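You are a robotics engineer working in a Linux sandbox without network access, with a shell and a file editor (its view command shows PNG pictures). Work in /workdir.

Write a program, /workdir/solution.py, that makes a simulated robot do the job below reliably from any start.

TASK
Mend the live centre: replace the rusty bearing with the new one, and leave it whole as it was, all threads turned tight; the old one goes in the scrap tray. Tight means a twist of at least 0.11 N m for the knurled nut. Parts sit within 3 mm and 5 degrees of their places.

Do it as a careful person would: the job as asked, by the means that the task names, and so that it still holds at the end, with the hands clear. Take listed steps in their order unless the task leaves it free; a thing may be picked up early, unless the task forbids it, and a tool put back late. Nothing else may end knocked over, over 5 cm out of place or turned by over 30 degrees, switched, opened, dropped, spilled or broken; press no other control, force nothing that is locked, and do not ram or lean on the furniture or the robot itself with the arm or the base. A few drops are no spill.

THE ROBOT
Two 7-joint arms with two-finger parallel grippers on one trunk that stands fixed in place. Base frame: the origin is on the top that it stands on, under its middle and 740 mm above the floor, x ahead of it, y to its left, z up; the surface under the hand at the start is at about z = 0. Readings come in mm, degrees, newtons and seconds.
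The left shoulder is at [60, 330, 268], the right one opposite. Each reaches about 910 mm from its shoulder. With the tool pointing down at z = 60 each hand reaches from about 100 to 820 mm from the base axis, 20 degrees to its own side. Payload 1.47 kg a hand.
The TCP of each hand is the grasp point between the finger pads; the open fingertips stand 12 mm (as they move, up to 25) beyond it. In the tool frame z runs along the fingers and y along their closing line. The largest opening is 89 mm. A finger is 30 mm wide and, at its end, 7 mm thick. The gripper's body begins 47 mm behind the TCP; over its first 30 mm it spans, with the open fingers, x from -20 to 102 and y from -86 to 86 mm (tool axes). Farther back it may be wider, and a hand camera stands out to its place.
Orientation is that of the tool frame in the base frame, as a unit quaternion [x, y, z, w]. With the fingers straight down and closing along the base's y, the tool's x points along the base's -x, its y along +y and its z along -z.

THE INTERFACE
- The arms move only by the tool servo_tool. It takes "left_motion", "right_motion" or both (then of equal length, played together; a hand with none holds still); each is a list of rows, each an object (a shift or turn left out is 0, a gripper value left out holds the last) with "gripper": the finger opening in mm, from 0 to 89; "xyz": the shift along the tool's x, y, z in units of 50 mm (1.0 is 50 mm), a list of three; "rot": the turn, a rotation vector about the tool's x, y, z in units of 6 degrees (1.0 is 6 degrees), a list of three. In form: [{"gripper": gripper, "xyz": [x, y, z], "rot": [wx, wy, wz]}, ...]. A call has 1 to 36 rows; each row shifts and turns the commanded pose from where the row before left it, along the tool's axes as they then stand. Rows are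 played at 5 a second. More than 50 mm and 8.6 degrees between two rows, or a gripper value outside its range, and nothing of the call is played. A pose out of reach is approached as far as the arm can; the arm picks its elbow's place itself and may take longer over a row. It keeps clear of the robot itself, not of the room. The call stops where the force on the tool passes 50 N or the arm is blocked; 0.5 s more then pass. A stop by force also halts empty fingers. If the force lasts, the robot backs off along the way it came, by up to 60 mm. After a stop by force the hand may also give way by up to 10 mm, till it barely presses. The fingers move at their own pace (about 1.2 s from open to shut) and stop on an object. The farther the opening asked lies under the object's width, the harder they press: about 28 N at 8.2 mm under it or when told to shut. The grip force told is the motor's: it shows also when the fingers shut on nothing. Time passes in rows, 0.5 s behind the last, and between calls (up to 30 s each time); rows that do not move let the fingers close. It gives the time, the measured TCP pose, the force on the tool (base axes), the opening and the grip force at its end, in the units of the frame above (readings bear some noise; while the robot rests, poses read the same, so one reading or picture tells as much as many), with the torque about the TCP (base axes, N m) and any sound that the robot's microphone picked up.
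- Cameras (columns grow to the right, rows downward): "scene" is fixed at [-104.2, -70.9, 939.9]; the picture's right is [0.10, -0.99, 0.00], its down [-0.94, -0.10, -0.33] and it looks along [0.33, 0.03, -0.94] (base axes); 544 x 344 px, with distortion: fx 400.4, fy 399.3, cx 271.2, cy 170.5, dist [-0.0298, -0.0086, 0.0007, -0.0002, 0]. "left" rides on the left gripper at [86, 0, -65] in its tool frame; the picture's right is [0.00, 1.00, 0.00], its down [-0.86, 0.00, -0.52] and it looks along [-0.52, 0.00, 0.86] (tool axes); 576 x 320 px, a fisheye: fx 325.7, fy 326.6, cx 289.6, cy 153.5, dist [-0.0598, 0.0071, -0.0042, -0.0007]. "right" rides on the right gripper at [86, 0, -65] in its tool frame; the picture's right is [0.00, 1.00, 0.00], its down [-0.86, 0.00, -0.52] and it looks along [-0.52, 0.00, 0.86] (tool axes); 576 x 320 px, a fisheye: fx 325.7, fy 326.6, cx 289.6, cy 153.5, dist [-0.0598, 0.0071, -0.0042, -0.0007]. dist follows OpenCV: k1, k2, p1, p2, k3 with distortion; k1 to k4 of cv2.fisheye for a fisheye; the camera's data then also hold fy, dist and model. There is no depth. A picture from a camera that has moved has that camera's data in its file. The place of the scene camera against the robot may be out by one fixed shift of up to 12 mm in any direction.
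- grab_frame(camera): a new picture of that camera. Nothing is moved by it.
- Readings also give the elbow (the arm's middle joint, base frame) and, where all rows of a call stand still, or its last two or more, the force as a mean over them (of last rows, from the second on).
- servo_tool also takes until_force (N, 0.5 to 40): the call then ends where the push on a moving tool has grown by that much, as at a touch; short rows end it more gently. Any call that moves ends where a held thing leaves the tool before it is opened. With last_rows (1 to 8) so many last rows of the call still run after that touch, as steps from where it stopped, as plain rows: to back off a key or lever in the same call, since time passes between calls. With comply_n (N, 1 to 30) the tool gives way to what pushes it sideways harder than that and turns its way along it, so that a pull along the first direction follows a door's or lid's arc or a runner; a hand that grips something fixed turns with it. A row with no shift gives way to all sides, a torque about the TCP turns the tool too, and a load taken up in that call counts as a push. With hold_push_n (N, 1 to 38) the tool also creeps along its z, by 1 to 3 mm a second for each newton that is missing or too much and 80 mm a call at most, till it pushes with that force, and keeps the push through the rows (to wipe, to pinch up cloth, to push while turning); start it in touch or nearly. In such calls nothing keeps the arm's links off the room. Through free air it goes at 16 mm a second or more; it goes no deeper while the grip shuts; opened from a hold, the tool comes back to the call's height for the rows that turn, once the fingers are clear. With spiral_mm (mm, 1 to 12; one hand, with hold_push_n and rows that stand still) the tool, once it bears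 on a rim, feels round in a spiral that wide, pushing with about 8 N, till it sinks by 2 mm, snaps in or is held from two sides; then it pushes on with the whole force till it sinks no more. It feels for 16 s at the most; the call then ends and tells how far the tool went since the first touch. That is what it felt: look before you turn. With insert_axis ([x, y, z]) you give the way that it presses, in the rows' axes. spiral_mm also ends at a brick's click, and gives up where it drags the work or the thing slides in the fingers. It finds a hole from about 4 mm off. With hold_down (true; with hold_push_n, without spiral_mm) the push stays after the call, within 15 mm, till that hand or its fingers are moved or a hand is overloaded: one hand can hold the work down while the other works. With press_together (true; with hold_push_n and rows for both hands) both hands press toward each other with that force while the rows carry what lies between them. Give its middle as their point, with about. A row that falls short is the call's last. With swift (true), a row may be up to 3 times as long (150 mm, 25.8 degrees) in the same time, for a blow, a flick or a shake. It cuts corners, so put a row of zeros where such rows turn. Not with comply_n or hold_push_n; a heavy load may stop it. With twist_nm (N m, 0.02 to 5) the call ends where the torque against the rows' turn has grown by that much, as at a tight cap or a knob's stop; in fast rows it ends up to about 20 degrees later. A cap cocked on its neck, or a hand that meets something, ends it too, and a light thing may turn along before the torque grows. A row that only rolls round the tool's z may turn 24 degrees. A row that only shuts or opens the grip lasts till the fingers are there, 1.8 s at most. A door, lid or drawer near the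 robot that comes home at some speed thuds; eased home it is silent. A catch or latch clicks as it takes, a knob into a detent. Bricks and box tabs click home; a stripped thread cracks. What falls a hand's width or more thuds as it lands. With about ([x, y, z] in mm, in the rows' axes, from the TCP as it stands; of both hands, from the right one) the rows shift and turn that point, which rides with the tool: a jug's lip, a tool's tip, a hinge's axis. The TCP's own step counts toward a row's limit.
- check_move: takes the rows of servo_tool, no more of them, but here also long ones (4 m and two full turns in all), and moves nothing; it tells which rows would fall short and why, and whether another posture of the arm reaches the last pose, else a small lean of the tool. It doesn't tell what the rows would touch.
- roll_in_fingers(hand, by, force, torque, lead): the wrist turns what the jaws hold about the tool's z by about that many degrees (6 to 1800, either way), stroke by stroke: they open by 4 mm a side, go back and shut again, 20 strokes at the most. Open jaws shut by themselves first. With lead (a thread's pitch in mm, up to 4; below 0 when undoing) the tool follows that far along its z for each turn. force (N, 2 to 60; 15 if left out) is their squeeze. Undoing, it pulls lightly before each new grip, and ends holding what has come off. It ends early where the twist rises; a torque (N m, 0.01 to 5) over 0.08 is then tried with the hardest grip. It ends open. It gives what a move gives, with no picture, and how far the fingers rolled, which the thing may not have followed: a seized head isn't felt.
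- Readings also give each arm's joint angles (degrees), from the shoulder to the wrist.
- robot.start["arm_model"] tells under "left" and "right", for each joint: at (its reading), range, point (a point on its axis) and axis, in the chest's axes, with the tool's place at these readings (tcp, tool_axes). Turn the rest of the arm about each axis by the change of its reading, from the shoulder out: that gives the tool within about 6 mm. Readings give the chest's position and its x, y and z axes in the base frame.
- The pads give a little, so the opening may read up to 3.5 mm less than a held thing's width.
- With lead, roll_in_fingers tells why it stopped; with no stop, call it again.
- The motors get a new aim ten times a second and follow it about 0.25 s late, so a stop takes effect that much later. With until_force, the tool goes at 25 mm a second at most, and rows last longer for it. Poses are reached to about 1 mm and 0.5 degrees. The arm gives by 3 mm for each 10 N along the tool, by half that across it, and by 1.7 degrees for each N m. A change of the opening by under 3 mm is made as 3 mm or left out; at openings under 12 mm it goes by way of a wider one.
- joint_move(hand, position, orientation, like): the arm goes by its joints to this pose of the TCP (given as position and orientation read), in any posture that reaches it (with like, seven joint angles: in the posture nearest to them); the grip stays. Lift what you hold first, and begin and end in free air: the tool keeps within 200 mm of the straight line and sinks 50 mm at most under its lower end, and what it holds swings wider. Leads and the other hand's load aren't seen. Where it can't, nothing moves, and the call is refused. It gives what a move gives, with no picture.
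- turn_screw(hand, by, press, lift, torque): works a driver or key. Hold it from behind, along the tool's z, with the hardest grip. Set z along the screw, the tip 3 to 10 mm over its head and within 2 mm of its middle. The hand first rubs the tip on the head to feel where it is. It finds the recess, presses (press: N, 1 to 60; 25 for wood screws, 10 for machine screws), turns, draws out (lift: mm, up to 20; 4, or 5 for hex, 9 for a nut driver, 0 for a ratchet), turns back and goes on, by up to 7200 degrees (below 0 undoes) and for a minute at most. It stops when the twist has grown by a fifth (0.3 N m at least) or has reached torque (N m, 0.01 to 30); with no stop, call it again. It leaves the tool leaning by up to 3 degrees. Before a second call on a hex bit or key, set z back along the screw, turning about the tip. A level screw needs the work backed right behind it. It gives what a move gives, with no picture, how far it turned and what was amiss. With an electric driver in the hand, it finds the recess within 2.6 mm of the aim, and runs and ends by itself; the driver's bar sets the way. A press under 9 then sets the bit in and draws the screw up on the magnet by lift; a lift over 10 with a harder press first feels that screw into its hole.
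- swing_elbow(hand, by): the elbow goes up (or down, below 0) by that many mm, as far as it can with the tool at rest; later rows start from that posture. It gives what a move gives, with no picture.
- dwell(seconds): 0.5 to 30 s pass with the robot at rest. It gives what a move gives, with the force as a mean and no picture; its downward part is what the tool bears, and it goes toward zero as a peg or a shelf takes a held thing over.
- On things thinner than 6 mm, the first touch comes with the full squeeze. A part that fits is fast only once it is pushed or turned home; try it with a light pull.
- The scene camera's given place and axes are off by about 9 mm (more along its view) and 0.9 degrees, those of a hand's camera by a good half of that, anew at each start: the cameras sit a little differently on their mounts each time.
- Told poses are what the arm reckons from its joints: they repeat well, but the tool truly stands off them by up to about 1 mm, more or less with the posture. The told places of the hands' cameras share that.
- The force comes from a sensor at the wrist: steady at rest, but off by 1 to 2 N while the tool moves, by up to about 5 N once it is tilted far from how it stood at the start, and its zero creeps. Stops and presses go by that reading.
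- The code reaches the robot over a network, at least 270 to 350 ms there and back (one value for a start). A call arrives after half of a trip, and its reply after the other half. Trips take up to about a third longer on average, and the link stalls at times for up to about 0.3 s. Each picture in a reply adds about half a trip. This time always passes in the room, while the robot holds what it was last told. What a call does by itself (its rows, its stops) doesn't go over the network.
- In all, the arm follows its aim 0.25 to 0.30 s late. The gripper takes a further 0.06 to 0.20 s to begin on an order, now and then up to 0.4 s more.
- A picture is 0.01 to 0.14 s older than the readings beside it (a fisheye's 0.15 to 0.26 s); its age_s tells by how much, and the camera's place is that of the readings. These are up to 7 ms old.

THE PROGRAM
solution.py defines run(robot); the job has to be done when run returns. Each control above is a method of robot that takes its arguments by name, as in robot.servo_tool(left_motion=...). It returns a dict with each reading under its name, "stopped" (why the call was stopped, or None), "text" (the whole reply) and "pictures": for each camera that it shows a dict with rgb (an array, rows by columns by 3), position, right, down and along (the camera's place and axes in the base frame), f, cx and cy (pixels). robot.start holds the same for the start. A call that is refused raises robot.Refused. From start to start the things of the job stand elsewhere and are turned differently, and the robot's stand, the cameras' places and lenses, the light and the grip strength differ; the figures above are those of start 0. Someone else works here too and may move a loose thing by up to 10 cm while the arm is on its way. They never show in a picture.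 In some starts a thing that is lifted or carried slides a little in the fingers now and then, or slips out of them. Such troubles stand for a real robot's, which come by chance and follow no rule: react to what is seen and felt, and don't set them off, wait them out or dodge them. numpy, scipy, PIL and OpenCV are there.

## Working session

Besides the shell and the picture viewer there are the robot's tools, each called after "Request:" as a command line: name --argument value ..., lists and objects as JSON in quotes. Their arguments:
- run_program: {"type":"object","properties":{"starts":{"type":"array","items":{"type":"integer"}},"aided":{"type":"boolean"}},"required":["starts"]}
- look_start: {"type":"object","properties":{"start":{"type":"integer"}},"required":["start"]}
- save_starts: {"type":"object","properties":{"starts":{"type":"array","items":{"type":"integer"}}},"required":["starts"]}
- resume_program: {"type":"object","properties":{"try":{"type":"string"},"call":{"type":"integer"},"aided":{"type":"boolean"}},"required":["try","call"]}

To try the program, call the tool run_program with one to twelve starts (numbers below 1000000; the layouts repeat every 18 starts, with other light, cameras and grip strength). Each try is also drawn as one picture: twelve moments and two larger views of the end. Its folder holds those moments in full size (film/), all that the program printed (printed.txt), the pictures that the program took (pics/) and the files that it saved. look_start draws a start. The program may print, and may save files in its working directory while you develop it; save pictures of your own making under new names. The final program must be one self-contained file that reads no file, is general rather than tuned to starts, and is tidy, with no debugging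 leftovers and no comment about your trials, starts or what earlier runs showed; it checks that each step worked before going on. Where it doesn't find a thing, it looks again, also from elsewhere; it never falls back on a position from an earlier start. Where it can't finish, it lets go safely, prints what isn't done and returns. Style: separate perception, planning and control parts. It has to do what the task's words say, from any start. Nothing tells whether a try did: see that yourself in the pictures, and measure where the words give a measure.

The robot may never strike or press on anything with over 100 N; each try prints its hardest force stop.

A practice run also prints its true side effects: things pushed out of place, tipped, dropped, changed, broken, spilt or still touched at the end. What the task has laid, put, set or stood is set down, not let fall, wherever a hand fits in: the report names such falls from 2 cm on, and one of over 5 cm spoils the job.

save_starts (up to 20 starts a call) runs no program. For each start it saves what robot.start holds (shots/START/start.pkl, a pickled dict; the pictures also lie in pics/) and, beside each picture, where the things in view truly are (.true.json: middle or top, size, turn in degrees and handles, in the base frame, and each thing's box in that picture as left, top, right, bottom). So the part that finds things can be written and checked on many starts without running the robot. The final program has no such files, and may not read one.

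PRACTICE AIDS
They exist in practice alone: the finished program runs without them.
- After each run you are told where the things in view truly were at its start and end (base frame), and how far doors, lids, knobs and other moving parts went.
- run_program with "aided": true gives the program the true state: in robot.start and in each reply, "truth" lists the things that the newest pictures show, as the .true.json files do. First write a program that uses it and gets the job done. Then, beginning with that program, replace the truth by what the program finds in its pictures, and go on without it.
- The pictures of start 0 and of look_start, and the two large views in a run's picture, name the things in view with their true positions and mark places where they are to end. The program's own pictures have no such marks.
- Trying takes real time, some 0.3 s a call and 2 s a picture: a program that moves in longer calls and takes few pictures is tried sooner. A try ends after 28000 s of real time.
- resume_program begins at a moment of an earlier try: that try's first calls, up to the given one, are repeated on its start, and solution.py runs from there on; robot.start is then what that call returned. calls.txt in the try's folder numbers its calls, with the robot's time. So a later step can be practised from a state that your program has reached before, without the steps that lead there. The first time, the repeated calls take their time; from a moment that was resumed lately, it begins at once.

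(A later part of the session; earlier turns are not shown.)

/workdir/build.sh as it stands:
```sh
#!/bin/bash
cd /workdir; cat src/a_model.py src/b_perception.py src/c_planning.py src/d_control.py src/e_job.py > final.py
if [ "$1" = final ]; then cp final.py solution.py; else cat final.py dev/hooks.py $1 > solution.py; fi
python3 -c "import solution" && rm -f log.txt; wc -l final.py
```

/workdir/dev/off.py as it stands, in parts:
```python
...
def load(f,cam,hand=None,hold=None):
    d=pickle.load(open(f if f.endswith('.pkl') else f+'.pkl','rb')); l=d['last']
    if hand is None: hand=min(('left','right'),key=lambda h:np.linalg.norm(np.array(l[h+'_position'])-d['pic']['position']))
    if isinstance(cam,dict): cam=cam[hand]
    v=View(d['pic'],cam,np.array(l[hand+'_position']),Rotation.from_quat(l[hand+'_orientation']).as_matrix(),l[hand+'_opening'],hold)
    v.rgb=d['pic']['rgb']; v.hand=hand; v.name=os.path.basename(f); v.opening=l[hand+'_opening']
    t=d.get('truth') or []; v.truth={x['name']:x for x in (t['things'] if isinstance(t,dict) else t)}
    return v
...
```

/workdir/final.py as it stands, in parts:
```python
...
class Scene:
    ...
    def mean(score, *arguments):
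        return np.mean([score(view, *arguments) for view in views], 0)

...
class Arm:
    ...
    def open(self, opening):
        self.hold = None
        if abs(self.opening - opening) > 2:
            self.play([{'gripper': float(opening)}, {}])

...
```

```bash
cd /workdir; sed -n 140,400p src/c_planning.py
```

```text
            if part not in without:
                top = place.middle[2] + part.depth(-place.axis)
                found += [(cylinder(place.middle, part.radius + 3 * (place.tilt > 10)), top)]
        found += [(cylinder(point, 15), 15) for point in self.blocked]
        if stand:
            found += [(self.stand.plate.distance, PLATE_TOP)]
            found += [(cylinder(self.stand.middle, radius), top) for radius, _, top in STAND_SOLIDS]
            found += [(cylinder(self.stand.middle, part.radius), part.seat + part.height)
                      for part in self.stack if part not in without]
        return found

    def clearance(self, linkage, tcps, axes, opening, hold=None, headroom=1.0, **which):
        """The least level distance between hand or wrist and anything that reaches up or down to them."""
        discs = hand_discs(opening)
        centres = tcps[..., None, :] + np.einsum('...ij,dj->...di', axes, discs[:, :3])
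        radii = discs[:, 3]
        bottoms = centres[..., 2] - radii * np.abs(axes[..., 2, 0])[..., None]
        bodies = [(linkage.wrist(tcps, axes), linkage.WRIST_RADIUS, linkage.WRIST_RADIUS)]
        if hold:
            depth = hold.part.depth(unit(hold.place.axis * (1, 1, -1)))
            bodies.append((tcps + axes @ hold.place.middle, hold.part.radius, depth))
        for middles, radius, depth in bodies:
            centres, radii = np.concatenate([centres, middles[..., None, :]], -2), np.append(radii, radius)
            bottoms = np.concatenate([bottoms, middles[..., 2:] - depth], -1)
        rooms = [np.where(bottoms < top + headroom, distance(centres) - radii, 500)
                 for distance, top in self.obstacles(**which)]
        if self.parked_hand is not None:
            level_with_it = centres[..., 2] + 130 > self.parked_hand[2]
            rooms.append(np.where(level_with_it, level_distance(centres, self.parked_hand) - 110 - radii, 500))
        return np.min(rooms, (0, -1))

    # ---- poses

    def costs(self, linkage, now, tcps, headings, leans, opening, **which):
        """What each pose costs: tight room and a twisted or stretched arm weigh most. Out of reach is infinite."""
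        axes = tool_axes(headings, np.broadcast_to(leans, np.shape(headings)))
        room, slack = self.clearance(linkage, tcps, axes, opening, **which), linkage.slack(tcps, axes)
        twist = linkage.twist(tcps, headings)
        cost = (2 * np.maximum(16 - room, 0) + 20 * np.maximum(2 - room, 0) + 0.5 * np.maximum(25 - slack, 0)
                + 0.3 * np.maximum(np.abs(twist) - 95, 0) + 0.05 * np.abs(twist - linkage.twist(now.tcp, now.heading)))
        for end in self.dead_ends:
            nearby = np.linalg.norm(tcps - end.tcp, axis=-1) < 40
            cost += 60 * nearby * (np.abs(wrap(2 * (headings - end.heading))) < 50)
        return np.where((slack > 0) & (np.abs(twist) <= MAX_TWIST) & (room > -25), cost, math.inf)

    @staticmethod
    def ranked(poses, costs, count=5):
        """The cheapest poses that differ from each other."""
        chosen = []
        for index in np.argsort(costs)[:min(600, np.isfinite(costs).sum())]:
            pose = poses(index)
            if not any(map(pose.is_like, chosen)):
                chosen.append(pose)
                if len(chosen) == count:
                    break
        return chosen

    def viewpoints(self, linkage, now, target, height, heading=None, opening=FULL_OPENING):
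        """Poses from which the camera has the target well in view, best first."""
        options = grid(around(200, 25), around(200, 25), HEADINGS[::2])
        offsets, headings = options * (1, 1, 0), options[:, 2]
        tcps = at_height(target, height) + offsets
        ahead = ((offsets * direction(headings)).sum(-1) + CAMERA_OFFSET) / (height + 65)
        aside = np.abs((offsets * direction(headings + 90)).sum(-1)) / (height + 65)
        cost = self.costs(linkage, now, tcps, headings, 0.0, opening) + 20 * aside + 25 * np.abs(ahead - 0.42)
        if heading is not None:
            cost += 0.4 * np.abs(wrap(headings - heading))
        cost[(ahead < 0.18) | (ahead > 0.9) | (aside > 0.6)] = math.inf
        return self.ranked(lambda i: Pose(tcps[i], headings[i]), cost)

    def grasps(self, linkage, now, part, place, lean):
        """Poses that take a loose part, best first. It is taken across its width: an upright part at the given lean,
        any other so that leaning the hand brings it as near upright as it goes. Where room is short, it may be
        taken at another lean, off the middle of the pads or, if it lies on its side, by its faces."""
        along = bearing_of(place.axis) + np.array([0, 180.0])
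        ways = [(part.width, HEADINGS if place.tilt < 8 or place.tilt > 165 else along)]
        if 60 < place.tilt < 120:
            ways.append((part.height, along + 90))
        poses, costs = [], []
        for width, headings in ways:
            options, extra = [], []
            for heading, own in grid(headings, np.union1d([LEAN_RANGE[0], -10, 0, 10, 20, 30, 40], [lean])):
                pose = grasp_pose(part, place, heading, own, width)
                hold = hold_from(part, place, pose)
                left_over = abs(wrap(hold.upright_lean - np.clip(hold.upright_lean, *LEAN_RANGE)))
                cost = 140 if hold.by_faces else 35 * (abs(hold.upright_lean - lean) > 3) + left_over
                for offset in (0, -5, 5, -10, 10):
                    options.append(pose.shifted(offset * direction(heading)))
                    extra.append(cost + 0.3 * abs(own - lean) + 0.4 * offset ** 2 + 2 * abs(offset))
            tcps, headings, leans = map(np.array, zip(*((pose.tcp, pose.heading, pose.lean) for pose in options)))
            poses += options
            costs.append(self.costs(linkage, now, tcps, headings, leans, width + 16, without=[part]) + extra)
        return self.ranked(poses.__getitem__, np.concatenate(costs))

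    def finger_room(self, linkage, now, part, lean):
        """The room that the hand has at its best grasp of a loose part."""
        place = self.loose[part]
        for pose in self.grasps(linkage, now, part, place, lean):
            opening = approach_opening(hold_from(part, place, pose))
            return self.clearance(linkage, pose.tcp, pose.axes, opening, without=[part])
        return -math.inf

    def crowding(self, linkage, now, part, lean):
        """A loose part that leaves the fingers no room at this one and is easier to take itself, or None."""
        room, middle = self.finger_room(linkage, now, part, lean), self.loose[part].middle
        gaps = {other: level_distance(place.middle, middle) - other.radius - part.radius
                for other, place in self.loose.items() if other is not part}
        neighbours = [other for other in sorted(gaps, key=gaps.get) if room < 1 and gaps[other] < 35]
        return next((other for other in neighbours if self.finger_room(linkage, now, other, lean) > room), None)

    def layings(self, linkage, now, hold, spots, spot_costs):
        """Poses that set the held part down on one of the spots (points on a floor), best first."""
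        lean = float(np.clip(hold.upright_lean, *LEAN_RANGE))
        best = np.argsort(spot_costs)[:min(250, np.isfinite(spot_costs).sum())]
        index, headings = grid(best, HEADINGS).T
        index = index.astype(int)
        axes = tool_axes(headings, np.full_like(headings, lean))
        tcps = spots[index] + hold.part.depth(tool_axes(0.0, lean) @ hold.place.axis) * UP - axes @ hold.place.middle
        cost = self.costs(linkage, now, tcps, headings, lean, approach_opening(hold.part), without=[hold.part])
        cost += spot_costs[index]
        twists = np.abs(linkage.twist(tcps, headings))
        cost += 0.5 * np.abs(twists - 90) if hold.by_faces else 0.01 * abs(lean) * twists * (abs(lean) > 25)
        return self.ranked(lambda i: Pose(tcps[i], headings[i], lean), cost)

    def free_layings(self, linkage, now, hold, near, taker, lean):
        """The same for roomy spots on the mat, near a point, from which the taker can take the part at this lean."""
        part, spots = hold.part, at_height(near, 0) + grid(around(480, 12), around(480, 12), [0])
        room = np.min([distance(spots) for distance, _ in self.obstacles(without=[part])], 0) - part.radius
        slack = np.min([arm.slack_above(spots, height) for arm in (linkage, taker) for height in (25, 110)], 0)
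        cost = 0.12 * level_distance(spots, near) + 0.8 * np.maximum(55 - room, 0) + 0.4 * np.maximum(50 - slack, 0)
        cost += 0.2 * np.maximum(130 - self.to_clutter(spots), 0)
        cost += 0.4 * np.maximum(220 - np.min([level_distance(spots, column) for column in self.columns], 0), 0)
        if hold.by_faces or abs(hold.upright_lean) > 25:  # leaning far needs room
            cost += 0.3 * np.maximum(430 - level_distance(spots, linkage.shoulder), 0) + 0.3 * np.maximum(120 - room, 0)
        cost[(room < 22) | (slack < 8) | (self.tray.distance(spots) < 0)] = math.inf
        best = np.argsort(cost)[:500]
        headings = np.tile(HEADINGS[::2], (len(best), 1))
        axes = tool_axes(headings, np.full_like(headings, lean))
        tcps = spots[best, None] + part.height / 2 * UP - axes @ grasp_hold(part, lean).place.middle
        retaking = self.costs(taker, now, tcps, headings, lean, approach_opening(part), without=[part]).min(1)
        return self.layings(linkage, now, hold, spots[best], cost[best] + 2 * np.minimum(retaking, 200))

    def tray_layings(self, linkage, now, hold):
        spots = at_height(self.tray.middle, TRAY_FLOOR) + grid(around(60, 6), around(60, 6), [0])
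        room = -self.tray.distance(spots) - hold.part.radius
        cost = np.where(room > 14, 0.3 * level_distance(spots, self.tray.middle), math.inf)
        return self.layings(linkage, now, hold, spots, cost)

    def tray_gates(self, linkage, now, hold, pose):
        """Poses beside the tray from which the held part has a clear, level way to this pose over it, best first."""
        gates, costs = [], []
        for way in direction(HEADINGS):
            tcps = pose.tcp + np.arange(0.0, 240, 10)[:, None] * way
            beside = self.tray.distance(tcps + pose.axes @ hold.place.middle) > hold.part.radius + 25
            tcps = tcps[:np.argmax(beside) + 1]
            headings = np.full(len(tcps), pose.heading)
            gates.append(replace(pose, tcp=tcps[-1]))
            costs.append(self.costs(linkage, now, tcps, headings, pose.lean, hold.width, hold=hold).max()
                         + 0.3 * level_distance(tcps[-1], now.tcp))
        return self.ranked(gates.__getitem__, np.array(costs))

    def push_path(self, linkage, now, part):
        """Poses for nearly shut fingers that push a part along the tray's outer wall and past its corner;
        None if there is no room."""
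        tray, middle = self.tray, self.loose[part].middle
        angle, depth, length = max(tray.sides, key=lambda side: (middle - tray.middle) @ direction(side[0]) - side[1])
        outward = direction(angle)
        lane = at_height(tray.middle + (depth + FINGER_HALF_WIDTH + 3) * outward, 3 + finger_reach(PUSH_OPENING))
        paths = []
        for way in direction(angle + np.array([90, -90])):
            behind = (middle - lane) @ way - part.radius - 30
            tcps = lane + np.linspace(behind, length / 2 + 15, 6)[:, None] * way
            tcps = np.vstack([tcps[0] + 10 * outward, tcps])
            for heading in (angle, angle + 180):
                ahead = np.vstack([tcps, tcps[-1] + 2 * part.radius * way])
                headings = np.full(len(ahead), heading)
                cost = self.costs(linkage, now, ahead, headings, 0.0, PUSH_OPENING, without=[part]).max()
                paths.append((cost - 0.3 * behind, [Pose(tcp, heading) for tcp in tcps]))
        cost, path = min(paths, key=lambda entry: entry[0])
        return path if cost < 150 else None

    def spindle_window(self, linkage, part, lean, margin=3):
        """The widest run of headings at which the hand can work on this part of the stack."""
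        headings = bearing_of(self.stand.middle - linkage.shoulder) + np.arange(-110.0, 111, 5)
        axes = tool_axes(headings, np.full_like(headings, lean))
        low = part.seated(self.stand.middle).middle - axes @ grasp_hold(part, lean).place.middle
        high = low + (TIP_TOP + 12 - part.seat) * UP
        good = np.all([(self.clearance(linkage, tcps, axes, part.width + 10, stand=False) > margin)
                       & (linkage.slack(tcps, axes) > 0) for tcps in (low, high)], 0)
        runs = [run for run in np.split(np.arange(len(good)), np.nonzero(np.diff(good))[0] + 1) if good[run[0]]]
        return headings[max(runs, key=len, default=[])]

    def working_lean(self, linkage):
        """The least lean at which the hand has room at the spindle; None if it has none."""
        for lean in (0.0, -10.0, -15.0, -20.0, 10.0):
            if all(len(self.spindle_window(linkage, part, lean)) >= least for part, least in ((NUT, 13), (CONE, 3))):
                return lean
        return None

    def spindle_poses(self, linkage, now, hold, bottom):
        """Poses that hold the part upright on the spindle's axis with its underside at this height."""
        window = self.spindle_window(linkage, hold.part, hold.upright_lean, margin=0)
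        middle = at_height(self.stand.middle, bottom + hold.part.height / 2)
        poses = [hold.pose_for(middle, heading, hold.upright_lean) for heading in window]
        if not poses:
            return []
        cost = self.costs(linkage, now, np.array([pose.tcp for pose in poses]), window, hold.upright_lean,
                          approach_opening(hold.part), stand=False)
        return self.ranked(poses.__getitem__, cost + 0.06 * np.abs(window - window.mean()))

    # ---- routes

    def routes(self, linkage, start, goal, opening, hold=None):
        """Ways from one pose to another, clear and low ones first: up, round by a via point, and down."""
        def room_along(poses):
            tcps, axes = np.array([pose.tcp for pose in poses]), np.array([pose.axes for pose in poses])
            return self.clearance(linkage, tcps, axes, opening, hold, headroom=6), linkage.slack(tcps, axes)

        def extra_way(height, detour, share):
            return abs(height - highest) + np.linalg.norm(detour) + 40 * (share != 0.5)

        needed = min(10.0, room_along([start, goal])[0].min() - 1)
        lowest, highest = sorted((start.tcp[2], goal.tcp[2]))
        heights = {highest} | {height for height in (110, 160, 220, 310) if height > lowest}
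        middle = linkage.sweep(start, goal, 2)[0]
        turns = [linkage.twist(pose.tcp, pose.heading) for pose in (start, goal)]
        detours = [np.zeros(3)] + [size * direction(angle) for size in (70, 150) for angle in np.arange(0.0, 360, 45)]
        options = [(height, detour, share) for height in heights for detour in detours for share in (0.5, 0, 1)]
        tight = []
        for height, detour, share in sorted(options, key=lambda option: extra_way(*option)):
            tcp = at_height(middle.tcp + detour, height)
            via = Pose(tcp, bearing_of(tcp - linkage.shoulder) + np.interp(share, (0, 1), turns),
                       np.interp(share, (0, 1), (start.lean, goal.lean)))
            first, last = (pose.at_height(max(height, pose.tcp[2])) for pose in (start, goal))
            legs = [[first], linkage.sweep(first, via, 6) + linkage.sweep(via, last, 6), [goal]]
            room, slack = room_along(linkage.sweep(start, first, 3) + legs[1] + linkage.sweep(last, goal, 3))
            if slack.min() > -8 and room.min() >= needed:
                yield legs
            elif slack.min() > -8 and room.min() > min(needed, 0.0) - 4:
                tight.append((room.min(), legs))
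        yield from (legs for _, legs in sorted(tight, key=lambda entry: -entry[0]))

    def roomy_posture(self, linkage, joints, opening, hold):
        """The ready posture that the arm gets to from these joint angles with the most room."""
        def room(posture):
            tcps, axes = map(np.array, zip(*map(linkage.forward, np.linspace(joints, posture, 12))))
            return self.clearance(linkage, tcps, axes, opening, hold, headroom=30).min()

        return max((ready_posture(linkage.home_swing + turn) for turn in (0, -15, 15, -30, 30)), key=room)

    def parking_swing(self, linkage):
        """How far outward the folded arm can swing while its hand stays over the bench."""
        discs, swing = hand_discs(FULL_OPENING), linkage.home_swing
        while swing > -80:
            tcp, axes = linkage.forward(folded_posture(swing - 5))
            if (self.to_wall(tcp + discs[:, :3] @ axes.T) < discs[:, 3]).any():
                break
            swing -= 5
        return swing
```

```bash
cd /workdir; ./build.sh final; python3 dev/lint.py 120; grep -n -i "truth\|pickle\|open(\|debug\|start 0\|trial\b" solution.py | grep -v "arm.open\|self.open\|def open\|active.open"; cp solution.py dev/solution_v2.py; rm -rf dev/src_bak4; cp -r src dev/src_bak4; md5sum solution.py
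```

```text
2225 final.py
long fn lift_off 38
over120 0 over130 0 max 120
493:        scores = np.array([outline_scores(view, trial.outline(stack, view.eye), stand.middle + shifts)
494:                           for trial in trials])
701:    """The best few of many trial places, given as (middles, axis) pairs, no two of them alike."""
735a87da420ba87a7c6654b810663d6f  solution.py
```

Request:
run_program --starts '[200,201,202,203,204,205,206,207,208,209]'

```text
start 200: the program ran to its end; ended at 1083 s after 429 calls; force stops 0; side effects: none; picture: runs/041_start200/film.png
truly, at the start (base frame, mm): new bearing middle [379.0, 218.0, 6.0], turned -165.0 degrees; steel cone middle [329.0, 293.0, 74.0], turned -135.0 degrees; knurled nut middle [329.0, 293.0, 107.0], turned -135.0 degrees; centre scrap top [116.0, 138.0, 4.0], turned 111.0 degrees; leaflet middle [518.0, 144.0, 133.0], turned -138.0 degrees; bearing box middle [346.0, -191.0, 11.0], turned -149.0 degrees; scrap tray middle [116.0, 138.0, 14.0], turned 111.0 degrees
truly, at the end (base frame, mm): steel cone middle [329.0, 293.0, 74.0], turned -135.0 degrees; knurled nut middle [329.0, 293.0, 107.0], turned -114.0 degrees; rusty bearing middle [122.0, 124.0, 10.0], turned -137.0 degrees; centre scrap top [116.0, 138.0, 4.0], turned 111.0 degrees; bearing box middle [346.0, -191.0, 11.0], turned -149.0 degrees; leaflet middle [518.0, 144.0, 133.0], turned -138.0 degrees
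The nut was turned tight with 0.19 N m.
The live centre is mended and the rusty bearing lies in the scrap tray.

start 201: the program ran to its end; ended at 1185 s after 492 calls; force stops 0; side effects: none; picture: runs/041_start201/film.png
truly, at the start (base frame, mm): new bearing middle [230.0, 3.0, 6.0], turned -69.0 degrees; steel cone middle [225.0, 140.0, 74.0], turned -90.0 degrees; knurled nut middle [225.0, 140.0, 107.0], turned -90.0 degrees; centre scrap top [115.0, -139.0, 4.0], turned -68.0 degrees; tool box lid middle [619.0, 610.0, 167.0], turned to -0.0 degrees (shut 0.0, open 105.0); tool box middle [620.0, 610.0, 62.0], turned -88.0 degrees; leaflet middle [536.0, 105.0, 133.0], turned -72.0 degrees; bearing box middle [580.0, -190.0, 11.0], turned -104.0 degrees
truly, at the end (base frame, mm): steel cone middle [225.0, 140.0, 74.0], turned 175.0 degrees; knurled nut middle [225.0, 140.0, 107.0], turned -66.0 degrees; rusty bearing middle [129.0, -121.0, 10.0], turned -133.0 degrees; centre scrap top [115.0, -139.0, 4.0], turned -68.0 degrees; tool box lid middle [619.0, 610.0, 167.0], turned to -0.0 degrees (shut 0.0, open 105.0)
truly, parts that move: tool box lid turns from 0 (shut) to 105 (open) degrees: -0 at the start, -0 to -0 on the way, -0 at the end
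Trying to fit the steel cone: the steel cone slipped out of the fingers.
Trying to screw the knurled nut tight: the nut took 0.19 N m and stands 2.6 mm above its seat.
The nut was turned tight with 0.30 N m.
The live centre is mended and the rusty bearing lies in the scrap tray.

start 202: the program ran to its end; ended at 1048 s after 404 calls; force stops 0; side effects: none; picture: runs/041_start202/film.png
truly, at the start (base frame, mm): new bearing middle [379.0, 67.0, 6.0], turned -155.0 degrees; steel cone middle [225.0, 140.0, 74.0], turned -90.0 degrees; knurled nut middle [225.0, 140.0, 107.0], turned -90.0 degrees; centre scrap top [165.0, -41.0, 4.0], turned -85.0 degrees; tool box lid middle [619.0, 610.0, 167.0], turned to -0.0 degrees (shut 0.0, open 105.0); leaflet middle [577.0, 88.0, 133.0], turned -100.0 degrees; tool box middle [620.0, 610.0, 62.0], turned -88.0 degrees; scrap tray middle [165.0, -41.0, 14.0], turned -85.0 degrees
truly, at the end (base frame, mm): new bearing middle [225.0, 140.0, 56.0], turned -124.0 degrees; steel cone middle [225.0, 140.0, 74.0], turned -93.0 degrees; knurled nut middle [225.0, 140.0, 107.0], turned -66.0 degrees; rusty bearing middle [165.0, -40.0, 10.0], turned -131.0 degrees; centre scrap top [165.0, -41.0, 4.0], turned -85.0 degrees; scrap tray middle [165.0, -41.0, 14.0], turned -85.0 degrees; leaflet middle [577.0, 88.0, 133.0], turned -100.0 degrees
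truly, parts that move: tool box lid turns from 0 (shut) to 105 (open) degrees: -0 at the start, -0 to -0 on the way, -0 at the end
Trying to fit the brass sleeve: the fingers shut to 10 mm, not on the brass sleeve.
Trying to fit the brass sleeve: the brass sleeve is no longer where it was.
The nut was turned tight with 0.20 N m.
The live centre is mended and the rusty bearing lies in the scrap tray.

start 203: the program ran to its end; ended at 992 s after 378 calls; force stops 0; side effects: none; picture: runs/041_start203/film.png
truly, at the start (base frame, mm): new bearing middle [318.0, 85.0, 6.0], turned 66.0 degrees; steel cone middle [225.0, 40.0, 74.0], turned -90.0 degrees; knurled nut middle [225.0, 40.0, 107.0], turned -90.0 degrees; centre scrap top [209.0, -151.0, 4.0], turned -67.0 degrees; leaflet middle [553.0, -1.0, 133.0], turned -76.0 degrees; scrap tray middle [209.0, -151.0, 14.0], turned -67.0 degrees; bearing box middle [580.0, -290.0, 11.0], turned -104.0 degrees
truly, at the end (base frame, mm): new bearing middle [225.0, 40.0, 56.0], turned 152.0 degrees; steel cone middle [225.0, 40.0, 74.0], turned -90.0 degrees; knurled nut middle [225.0, 40.0, 107.0], turned -67.0 degrees; rusty bearing middle [211.0, -151.0, 10.0], turned -106.0 degrees; centre scrap top [209.0, -151.0, 4.0], turned -67.0 degrees; leaflet middle [553.0, -1.0, 133.0], turned -76.0 degrees; scrap tray middle [209.0, -151.0, 14.0], turned -67.0 degrees
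truly, parts that move: tool box lid turns from 0 (shut) to 105 (open) degrees: -0 at the start, -0 to -0 on the way, -0 at the end
The nut was turned tight with 0.20 N m.
The live centre is mended and the rusty bearing lies in the scrap tray.

start 204: the program ran to its end; ended at 1103 s after 428 calls; force stops 0; side effects: none; picture: runs/041_start204/film.png
truly, at the start (base frame, mm): new bearing middle [257.0, -306.0, 6.0], turned -106.0 degrees; steel cone middle [225.0, -160.0, 74.0], turned -90.0 degrees; knurled nut middle [225.0, -160.0, 107.0], turned -90.0 degrees; centre scrap top [235.0, -494.0, 4.0], turned -68.0 degrees; leaflet middle [519.0, -186.0, 133.0], turned -109.0 degrees; scrap tray middle [235.0, -494.0, 14.0], turned -68.0 degrees; bearing box middle [580.0, -490.0, 11.0], turned -104.0 degrees
truly, at the end (base frame, mm): steel cone middle [225.0, -160.0, 74.0], turned -90.0 degrees; knurled nut middle [225.0, -160.0, 107.0], turned -93.0 degrees; rusty bearing middle [236.0, -493.0, 10.0], turned -160.0 degrees; centre scrap top [235.0, -494.0, 4.0], turned -68.0 degrees; scrap tray middle [235.0, -494.0, 14.0], turned -68.0 degrees
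truly, parts that move: tool box lid turns from 0 (shut) to 105 (open) degrees: -0 at the start, -0 to -0 on the way, -0 at the end
The nut was turned tight with 0.22 N m.
The live centre is mended and the rusty bearing lies in the scrap tray.

start 205: the program ran to its end; ended at 1221 s after 494 calls; force stops 0; side effects: none; picture: runs/041_start205/film.png
truly, at the start (base frame, mm): new bearing middle [133.0, 89.0, 6.0], turned 27.0 degrees; steel cone middle [175.0, 190.0, 74.0], turned -90.0 degrees; knurled nut middle [175.0, 190.0, 107.0], turned -90.0 degrees; centre scrap top [143.0, -121.0, 4.0], turned -62.0 degrees; leaflet middle [527.0, 205.0, 133.0], turned -72.0 degrees; bearing box middle [530.0, -140.0, 11.0], turned -104.0 degrees; tool box lid middle [569.0, 660.0, 167.0], turned to -0.0 degrees (shut 0.0, open 105.0)
truly, at the end (base frame, mm): new bearing middle [175.0, 190.0, 56.0], turned 2.0 degrees; steel cone middle [175.0, 190.0, 74.0], turned -91.0 degrees; knurled nut middle [175.0, 190.0, 107.0], turned -70.0 degrees; rusty bearing middle [144.0, -114.0, 10.0], turned -176.0 degrees; centre scrap top [143.0, -121.0, 4.0], turned -62.0 degrees; scrap tray middle [143.0, -121.0, 14.0], turned -62.0 degrees; bearing box middle [530.0, -140.0, 11.0], turned -104.0 degrees
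truly, parts that move: tool box lid turns from 0 (shut) to 105 (open) degrees: -0 at the start, -0 to -0 on the way, -0 at the end
Trying to lay the rusty bearing in the scrap tray: the rusty bearing slipped out of the fingers.
The nut was turned tight with 0.32 N m.
The live centre is mended and the rusty bearing lies in the scrap tray.

start 206: the program ran to its end; ended at 1156 s after 468 calls; force stops 0; side effects: none; picture: runs/041_start206/film.png
truly, at the start (base frame, mm): new bearing middle [246.0, 41.0, 6.0], turned 122.0 degrees; steel cone middle [175.0, -10.0, 74.0], turned -90.0 degrees; knurled nut middle [175.0, -10.0, 107.0], turned -90.0 degrees; centre scrap top [261.0, -264.0, 4.0], turned 21.0 degrees; scrap tray middle [261.0, -264.0, 14.0], turned 21.0 degrees; bearing box middle [530.0, -340.0, 11.0], turned -104.0 degrees; leaflet middle [520.0, -30.0, 133.0], turned -106.0 degrees
truly, at the end (base frame, mm): steel cone middle [175.0, -10.0, 74.0], turned -94.0 degrees; knurled nut middle [175.0, -10.0, 107.0], turned -63.0 degrees; rusty bearing middle [263.0, -266.0, 10.0], turned -89.0 degrees; centre scrap top [261.0, -264.0, 4.0], turned 21.0 degrees; leaflet middle [520.0, -30.0, 133.0], turned -106.0 degrees
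truly, parts that move: tool box lid turns from 0 (shut) to 105 (open) degrees: -0 at the start, -0 to -0 on the way, -0 at the end
Trying to fit the steel cone: the steel cone slipped out of the fingers.
The nut was turned tight with 0.37 N m.
The live centre is mended and the rusty bearing lies in the scrap tray.

start 207: the program ran to its end; ended at 1371 s after 541 calls; force stops 0; side effects: none; picture: runs/041_start207/film.png
truly, at the start (base frame, mm): new bearing middle [280.0, -100.0, 6.0], turned -91.0 degrees; steel cone middle [225.0, 40.0, 74.0], turned -90.0 degrees; knurled nut middle [225.0, 40.0, 107.0], turned -90.0 degrees; centre scrap top [251.0, -226.0, 4.0], turned -118.0 degrees; leaflet middle [509.0, 47.0, 133.0], turned -79.0 degrees; scrap tray middle [251.0, -226.0, 14.0], turned -118.0 degrees; bearing box middle [580.0, -290.0, 11.0], turned -104.0 degrees
truly, at the end (base frame, mm): new bearing middle [225.0, 40.0, 56.0], turned -41.0 degrees; steel cone middle [225.0, 40.0, 74.0], turned -90.0 degrees; knurled nut middle [225.0, 40.0, 107.0], turned 22.0 degrees; rusty bearing middle [259.0, -219.0, 10.0], turned -174.0 degrees; centre scrap top [251.0, -226.0, 4.0], turned -118.0 degrees; scrap tray middle [251.0, -226.0, 14.0], turned -118.0 degrees; bearing box middle [580.0, -290.0, 11.0], turned -104.0 degrees
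truly, parts that move: tool box lid turns from 0 (shut) to 105 (open) degrees: -0 at the start, -0 to -0 on the way, -0 at the end
Trying to screw the knurled nut tight: the knurled nut slipped out of the fingers.
Trying to screw the knurled nut tight: the nut is upside down.
The nut was turned tight with 0.20 N m.
The live centre is mended and the rusty bearing lies in the scrap tray.

start 208: the program ran to its end; ended at 1205 s after 475 calls; force stops 0; side effects: none; picture: runs/041_start208/film.png
truly, at the start (base frame, mm): new bearing middle [294.0, -291.0, 6.0], turned 95.0 degrees; steel cone middle [225.0, -260.0, 74.0], turned -90.0 degrees; knurled nut middle [225.0, -260.0, 107.0], turned -90.0 degrees; centre scrap top [186.0, -540.0, 4.0], turned -72.0 degrees; leaflet middle [484.0, -253.0, 133.0], turned -94.0 degrees; tool box lid middle [619.0, 210.0, 167.0], turned to -0.0 degrees (shut 0.0, open 105.0); scrap tray middle [186.0, -540.0, 14.0], turned -72.0 degrees; tool box middle [620.0, 210.0, 62.0], turned -88.0 degrees
truly, at the end (base frame, mm): steel cone middle [225.0, -260.0, 74.0], turned -85.0 degrees; knurled nut middle [225.0, -260.0, 107.0], turned 63.0 degrees; rusty bearing middle [186.0, -541.0, 10.0], turned -130.0 degrees; centre scrap top [186.0, -540.0, 4.0], turned -72.0 degrees; leaflet middle [484.0, -253.0, 133.0], turned -94.0 degrees
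truly, parts that move: tool box lid turns from 0 (shut) to 105 (open) degrees: -0 at the start, -0 to -0 on the way, -0 at the end
The nut was turned tight with 0.20 N m.
The live centre is mended and the rusty bearing lies in the scrap tray.

start 209: the program ran to its end; ended at 1394 s after 634 calls; force stops 0; side effects: none; picture: runs/041_start209/film.png
truly, at the start (base frame, mm): new bearing middle [286.0, 268.0, 6.0], turned -162.0 degrees; steel cone middle [175.0, 290.0, 74.0], turned -90.0 degrees; knurled nut middle [175.0, 290.0, 107.0], turned -90.0 degrees; centre scrap top [211.0, 85.0, 4.0], turned 147.0 degrees; leaflet middle [461.0, 300.0, 133.0], turned -95.0 degrees; bearing box middle [530.0, -40.0, 11.0], turned -104.0 degrees; tool box lid middle [569.0, 760.0, 167.0], turned to -0.0 degrees (shut 0.0, open 105.0); scrap tray middle [211.0, 85.0, 14.0], turned 147.0 degrees; tool box middle [570.0, 760.0, 62.0], turned -88.0 degrees
truly, at the end (base frame, mm): new bearing middle [175.0, 290.0, 56.0], turned 127.0 degrees; steel cone middle [175.0, 291.0, 74.0], turned -95.0 degrees; knurled nut middle [175.0, 290.0, 107.0], turned -84.0 degrees; rusty bearing middle [211.0, 86.0, 10.0], turned -39.0 degrees; centre scrap top [211.0, 85.0, 4.0], turned 147.0 degrees; scrap tray middle [211.0, 85.0, 14.0], turned 147.0 degrees
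truly, parts that move: tool box lid turns from 0 (shut) to 105 (open) degrees: -0 at the start, -0 to -0 on the way, -0 at the end
The nut was turned tight with 0.24 N m.
The live centre is mended and the rusty bearing lies in the scrap tray.
```

```bash
cd /workdir; ls runs/041_start200 runs/041_start200/film; cat runs/041_start200/printed.txt | head; python3 - <<'EOF'
import cv2,glob,numpy as np
ims=[]
for r in sorted(glob.glob('runs/041_start2*')):
    im=cv2.imread(r+'/film.png'); im=im[600:,:636]
    im=cv2.resize(im,(636,400)); cv2.putText(im,r[-3:],(6,390),0,1,(0,255,255),2); ims.append(im)
cv2.imwrite('pics/m.png',np.vstack([np.hstack(ims[i:i+2]) for i in (0,2,4)]))
cv2.imwrite('pics/m2.png',np.vstack([np.hstack(ims[i:i+2]) for i in (6,8)]))
EOF
```

```text
runs/041_start200:
calls.txt
film
film.png
pics
printed.txt
solution.py

runs/041_start200/film:
00_0s.png
01_42s.png
02_84s.png
03_124s.png
04_177s.png
05_262s.png
06_331s.png
07_466s.png
08_644s.png
09_808s.png
10_958s.png
11_1083s.png
The nut was turned tight with 0.19 N m.
The live centre is mended and the rusty bearing lies in the scrap tray.
```

View /workdir/pics/m.png

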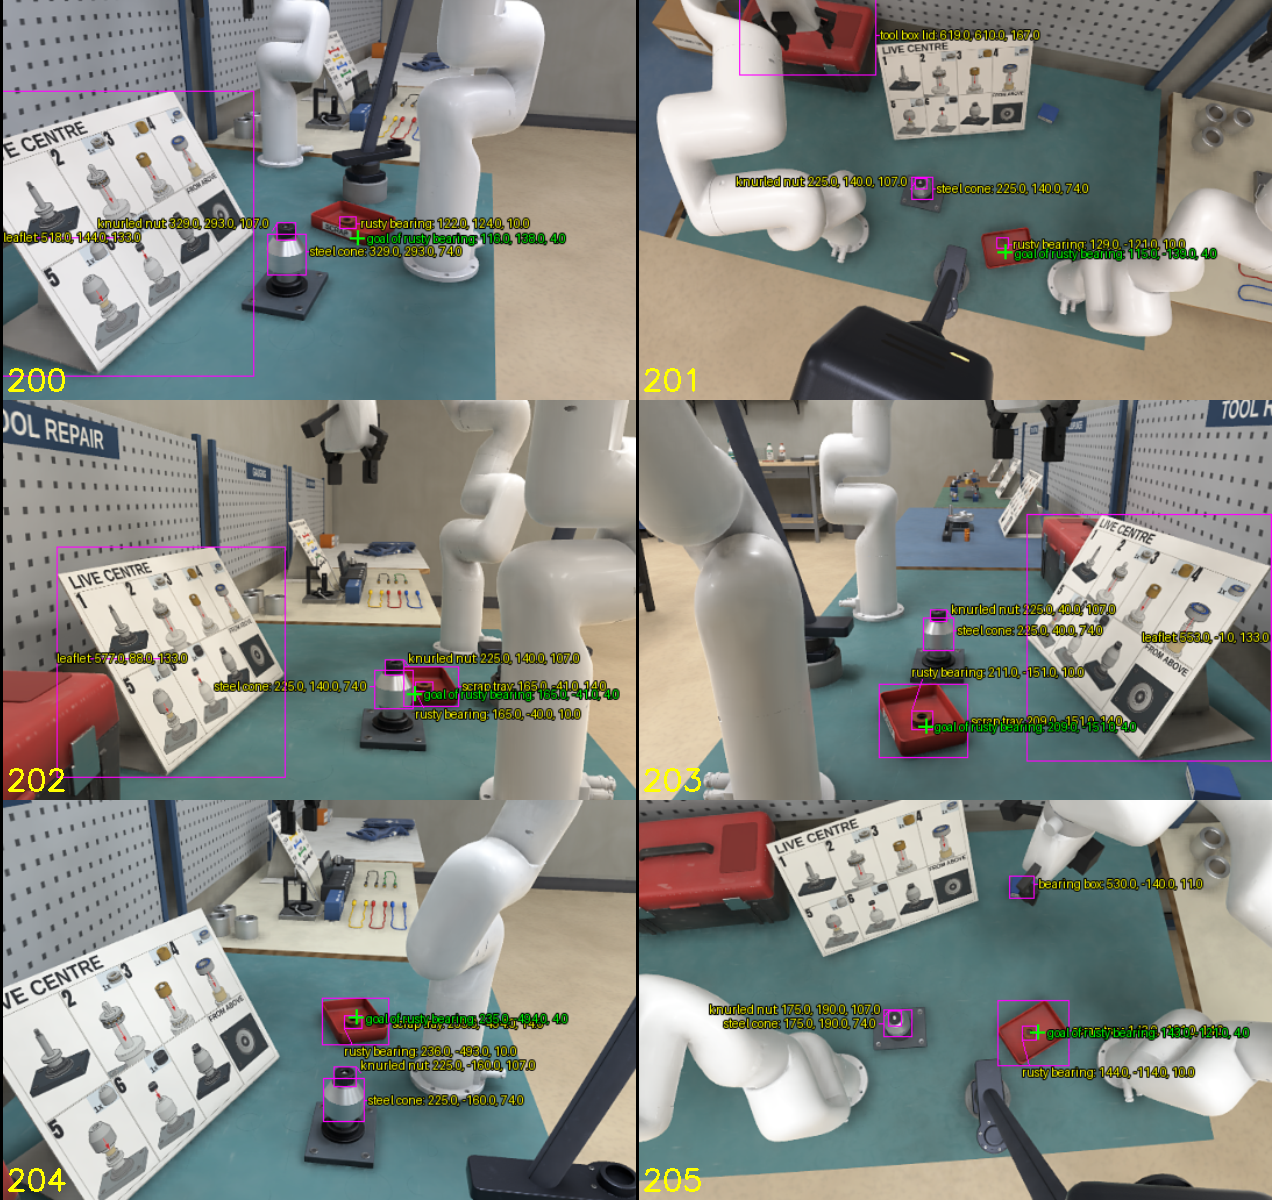

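View /workdir/pics/m2.png

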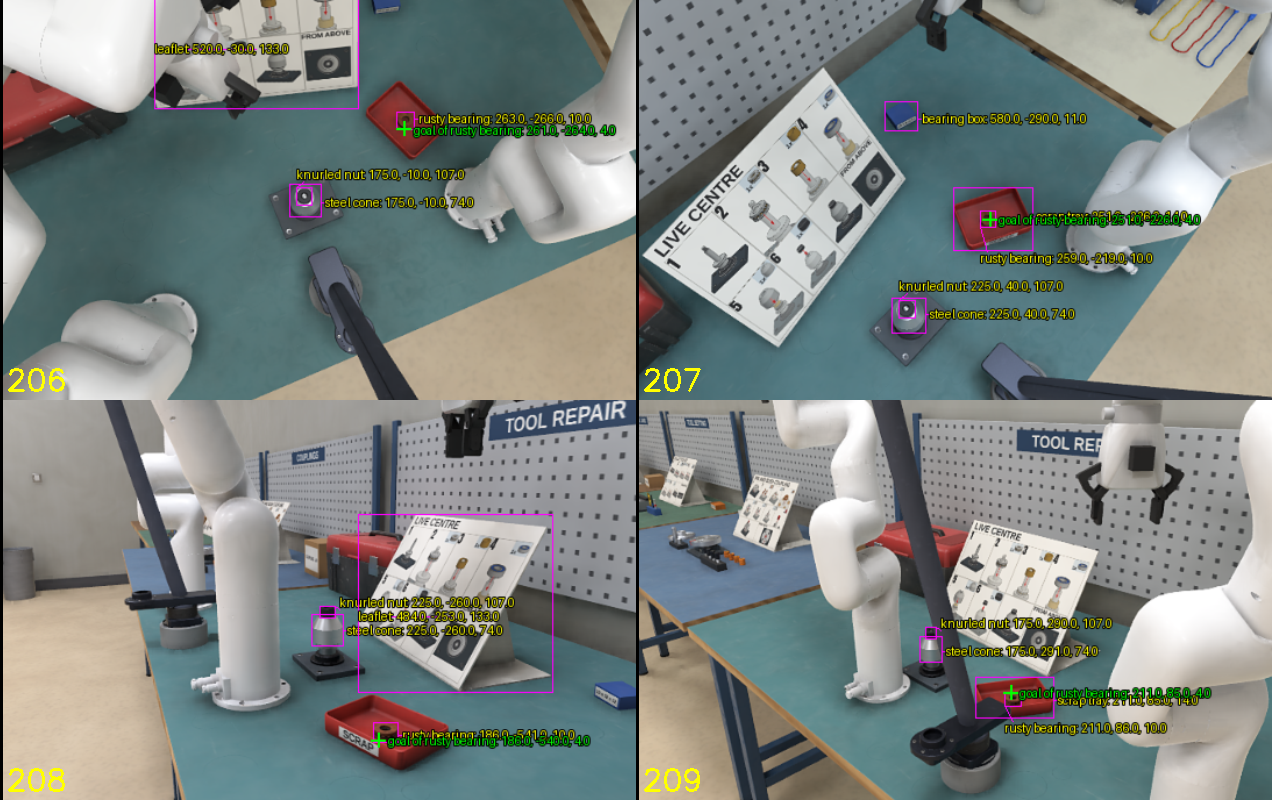

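```bash
cd /workdir; cat > dev/stackcheck.py <<'EOF'
import cv2,glob,json,sys,os,numpy as np
C={0:(225,40),5:(225,40),9:(225,40),12:(225,40),1:(175,-110),2:(329,293),3:(225,140),4:(225,140),16:(225,140),6:(225,-160),15:(225,-160),7:(175,190),8:(175,-10),17:(175,-10),10:(225,-260),11:(175,290),13:(175,290),14:(225,90)}
def proj(j,P):
    ax=np.array([j['right'],j['down'],j['along']]).T; l=(P-np.array(j['position']))@ax
    r=np.hypot(l[...,0],l[...,1])+1e-9; a=np.arctan2(r,l[...,2]); b=a*np.polyval([*j['dist'][::-1],1],a*a)
    return l[...,:2]*(b/r)[...,None]*[j['f'],j['fy']]+[j['cx'],j['cy']]
ims=[]
for r in sorted(sum((glob.glob(f'runs/{p}*') for p in sys.argv[1:]),[])):
    s=int(r.split('start')[-1]); c=np.array([*C[s%18],0.])
    fs=sorted((f for f in glob.glob(r+'/pics/*.json') if 'true' not in f and 'scene' not in f),key=lambda f:int(os.path.basename(f).split('_')[0]))
    t=np.radians(np.arange(0,360,15)); ring=c+np.c_[12.6*np.cos(t),12.6*np.sin(t),87+0*t]
    tile=np.zeros((300,250,3),np.uint8)
    for f in fs[::-1]:
        j=json.load(open(f)); im=cv2.imread(f[:-5]+'.png'); px=np.round(proj(j,ring)).astype(int)
        if (px<5).any() or (px>[570,314]).any() or np.linalg.norm(np.array(j['position'])-c)>300: continue
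        v=im[px[:,1],px[:,0]].astype(float)+4
        if (np.log(v[:,0]/v[:,1])>0.2).mean()>0.3:
            m=np.round(proj(j,c+[0,0,72])).astype(int); im=np.pad(im,((90,90),(90,90),(0,0)))
            tile=cv2.resize(im[m[1]+90-72:m[1]+90+72,m[0]+90-60:m[0]+90+60],(250,300),interpolation=cv2.INTER_CUBIC); s=f'{s} #{os.path.basename(f)[:3]}/{len(fs)}'; break
    cv2.putText(tile,str(s),(4,18),0,.55,(0,255,255),2); ims.append(tile)
while len(ims)%5: ims.append(ims[0]*0)
cv2.imwrite('pics/m.png',np.vstack([np.hstack(ims[i:i+5]) for i in range(0,len(ims),5)]))
EOF
python3 dev/stackcheck.py 041
```

```text
(no output)
```

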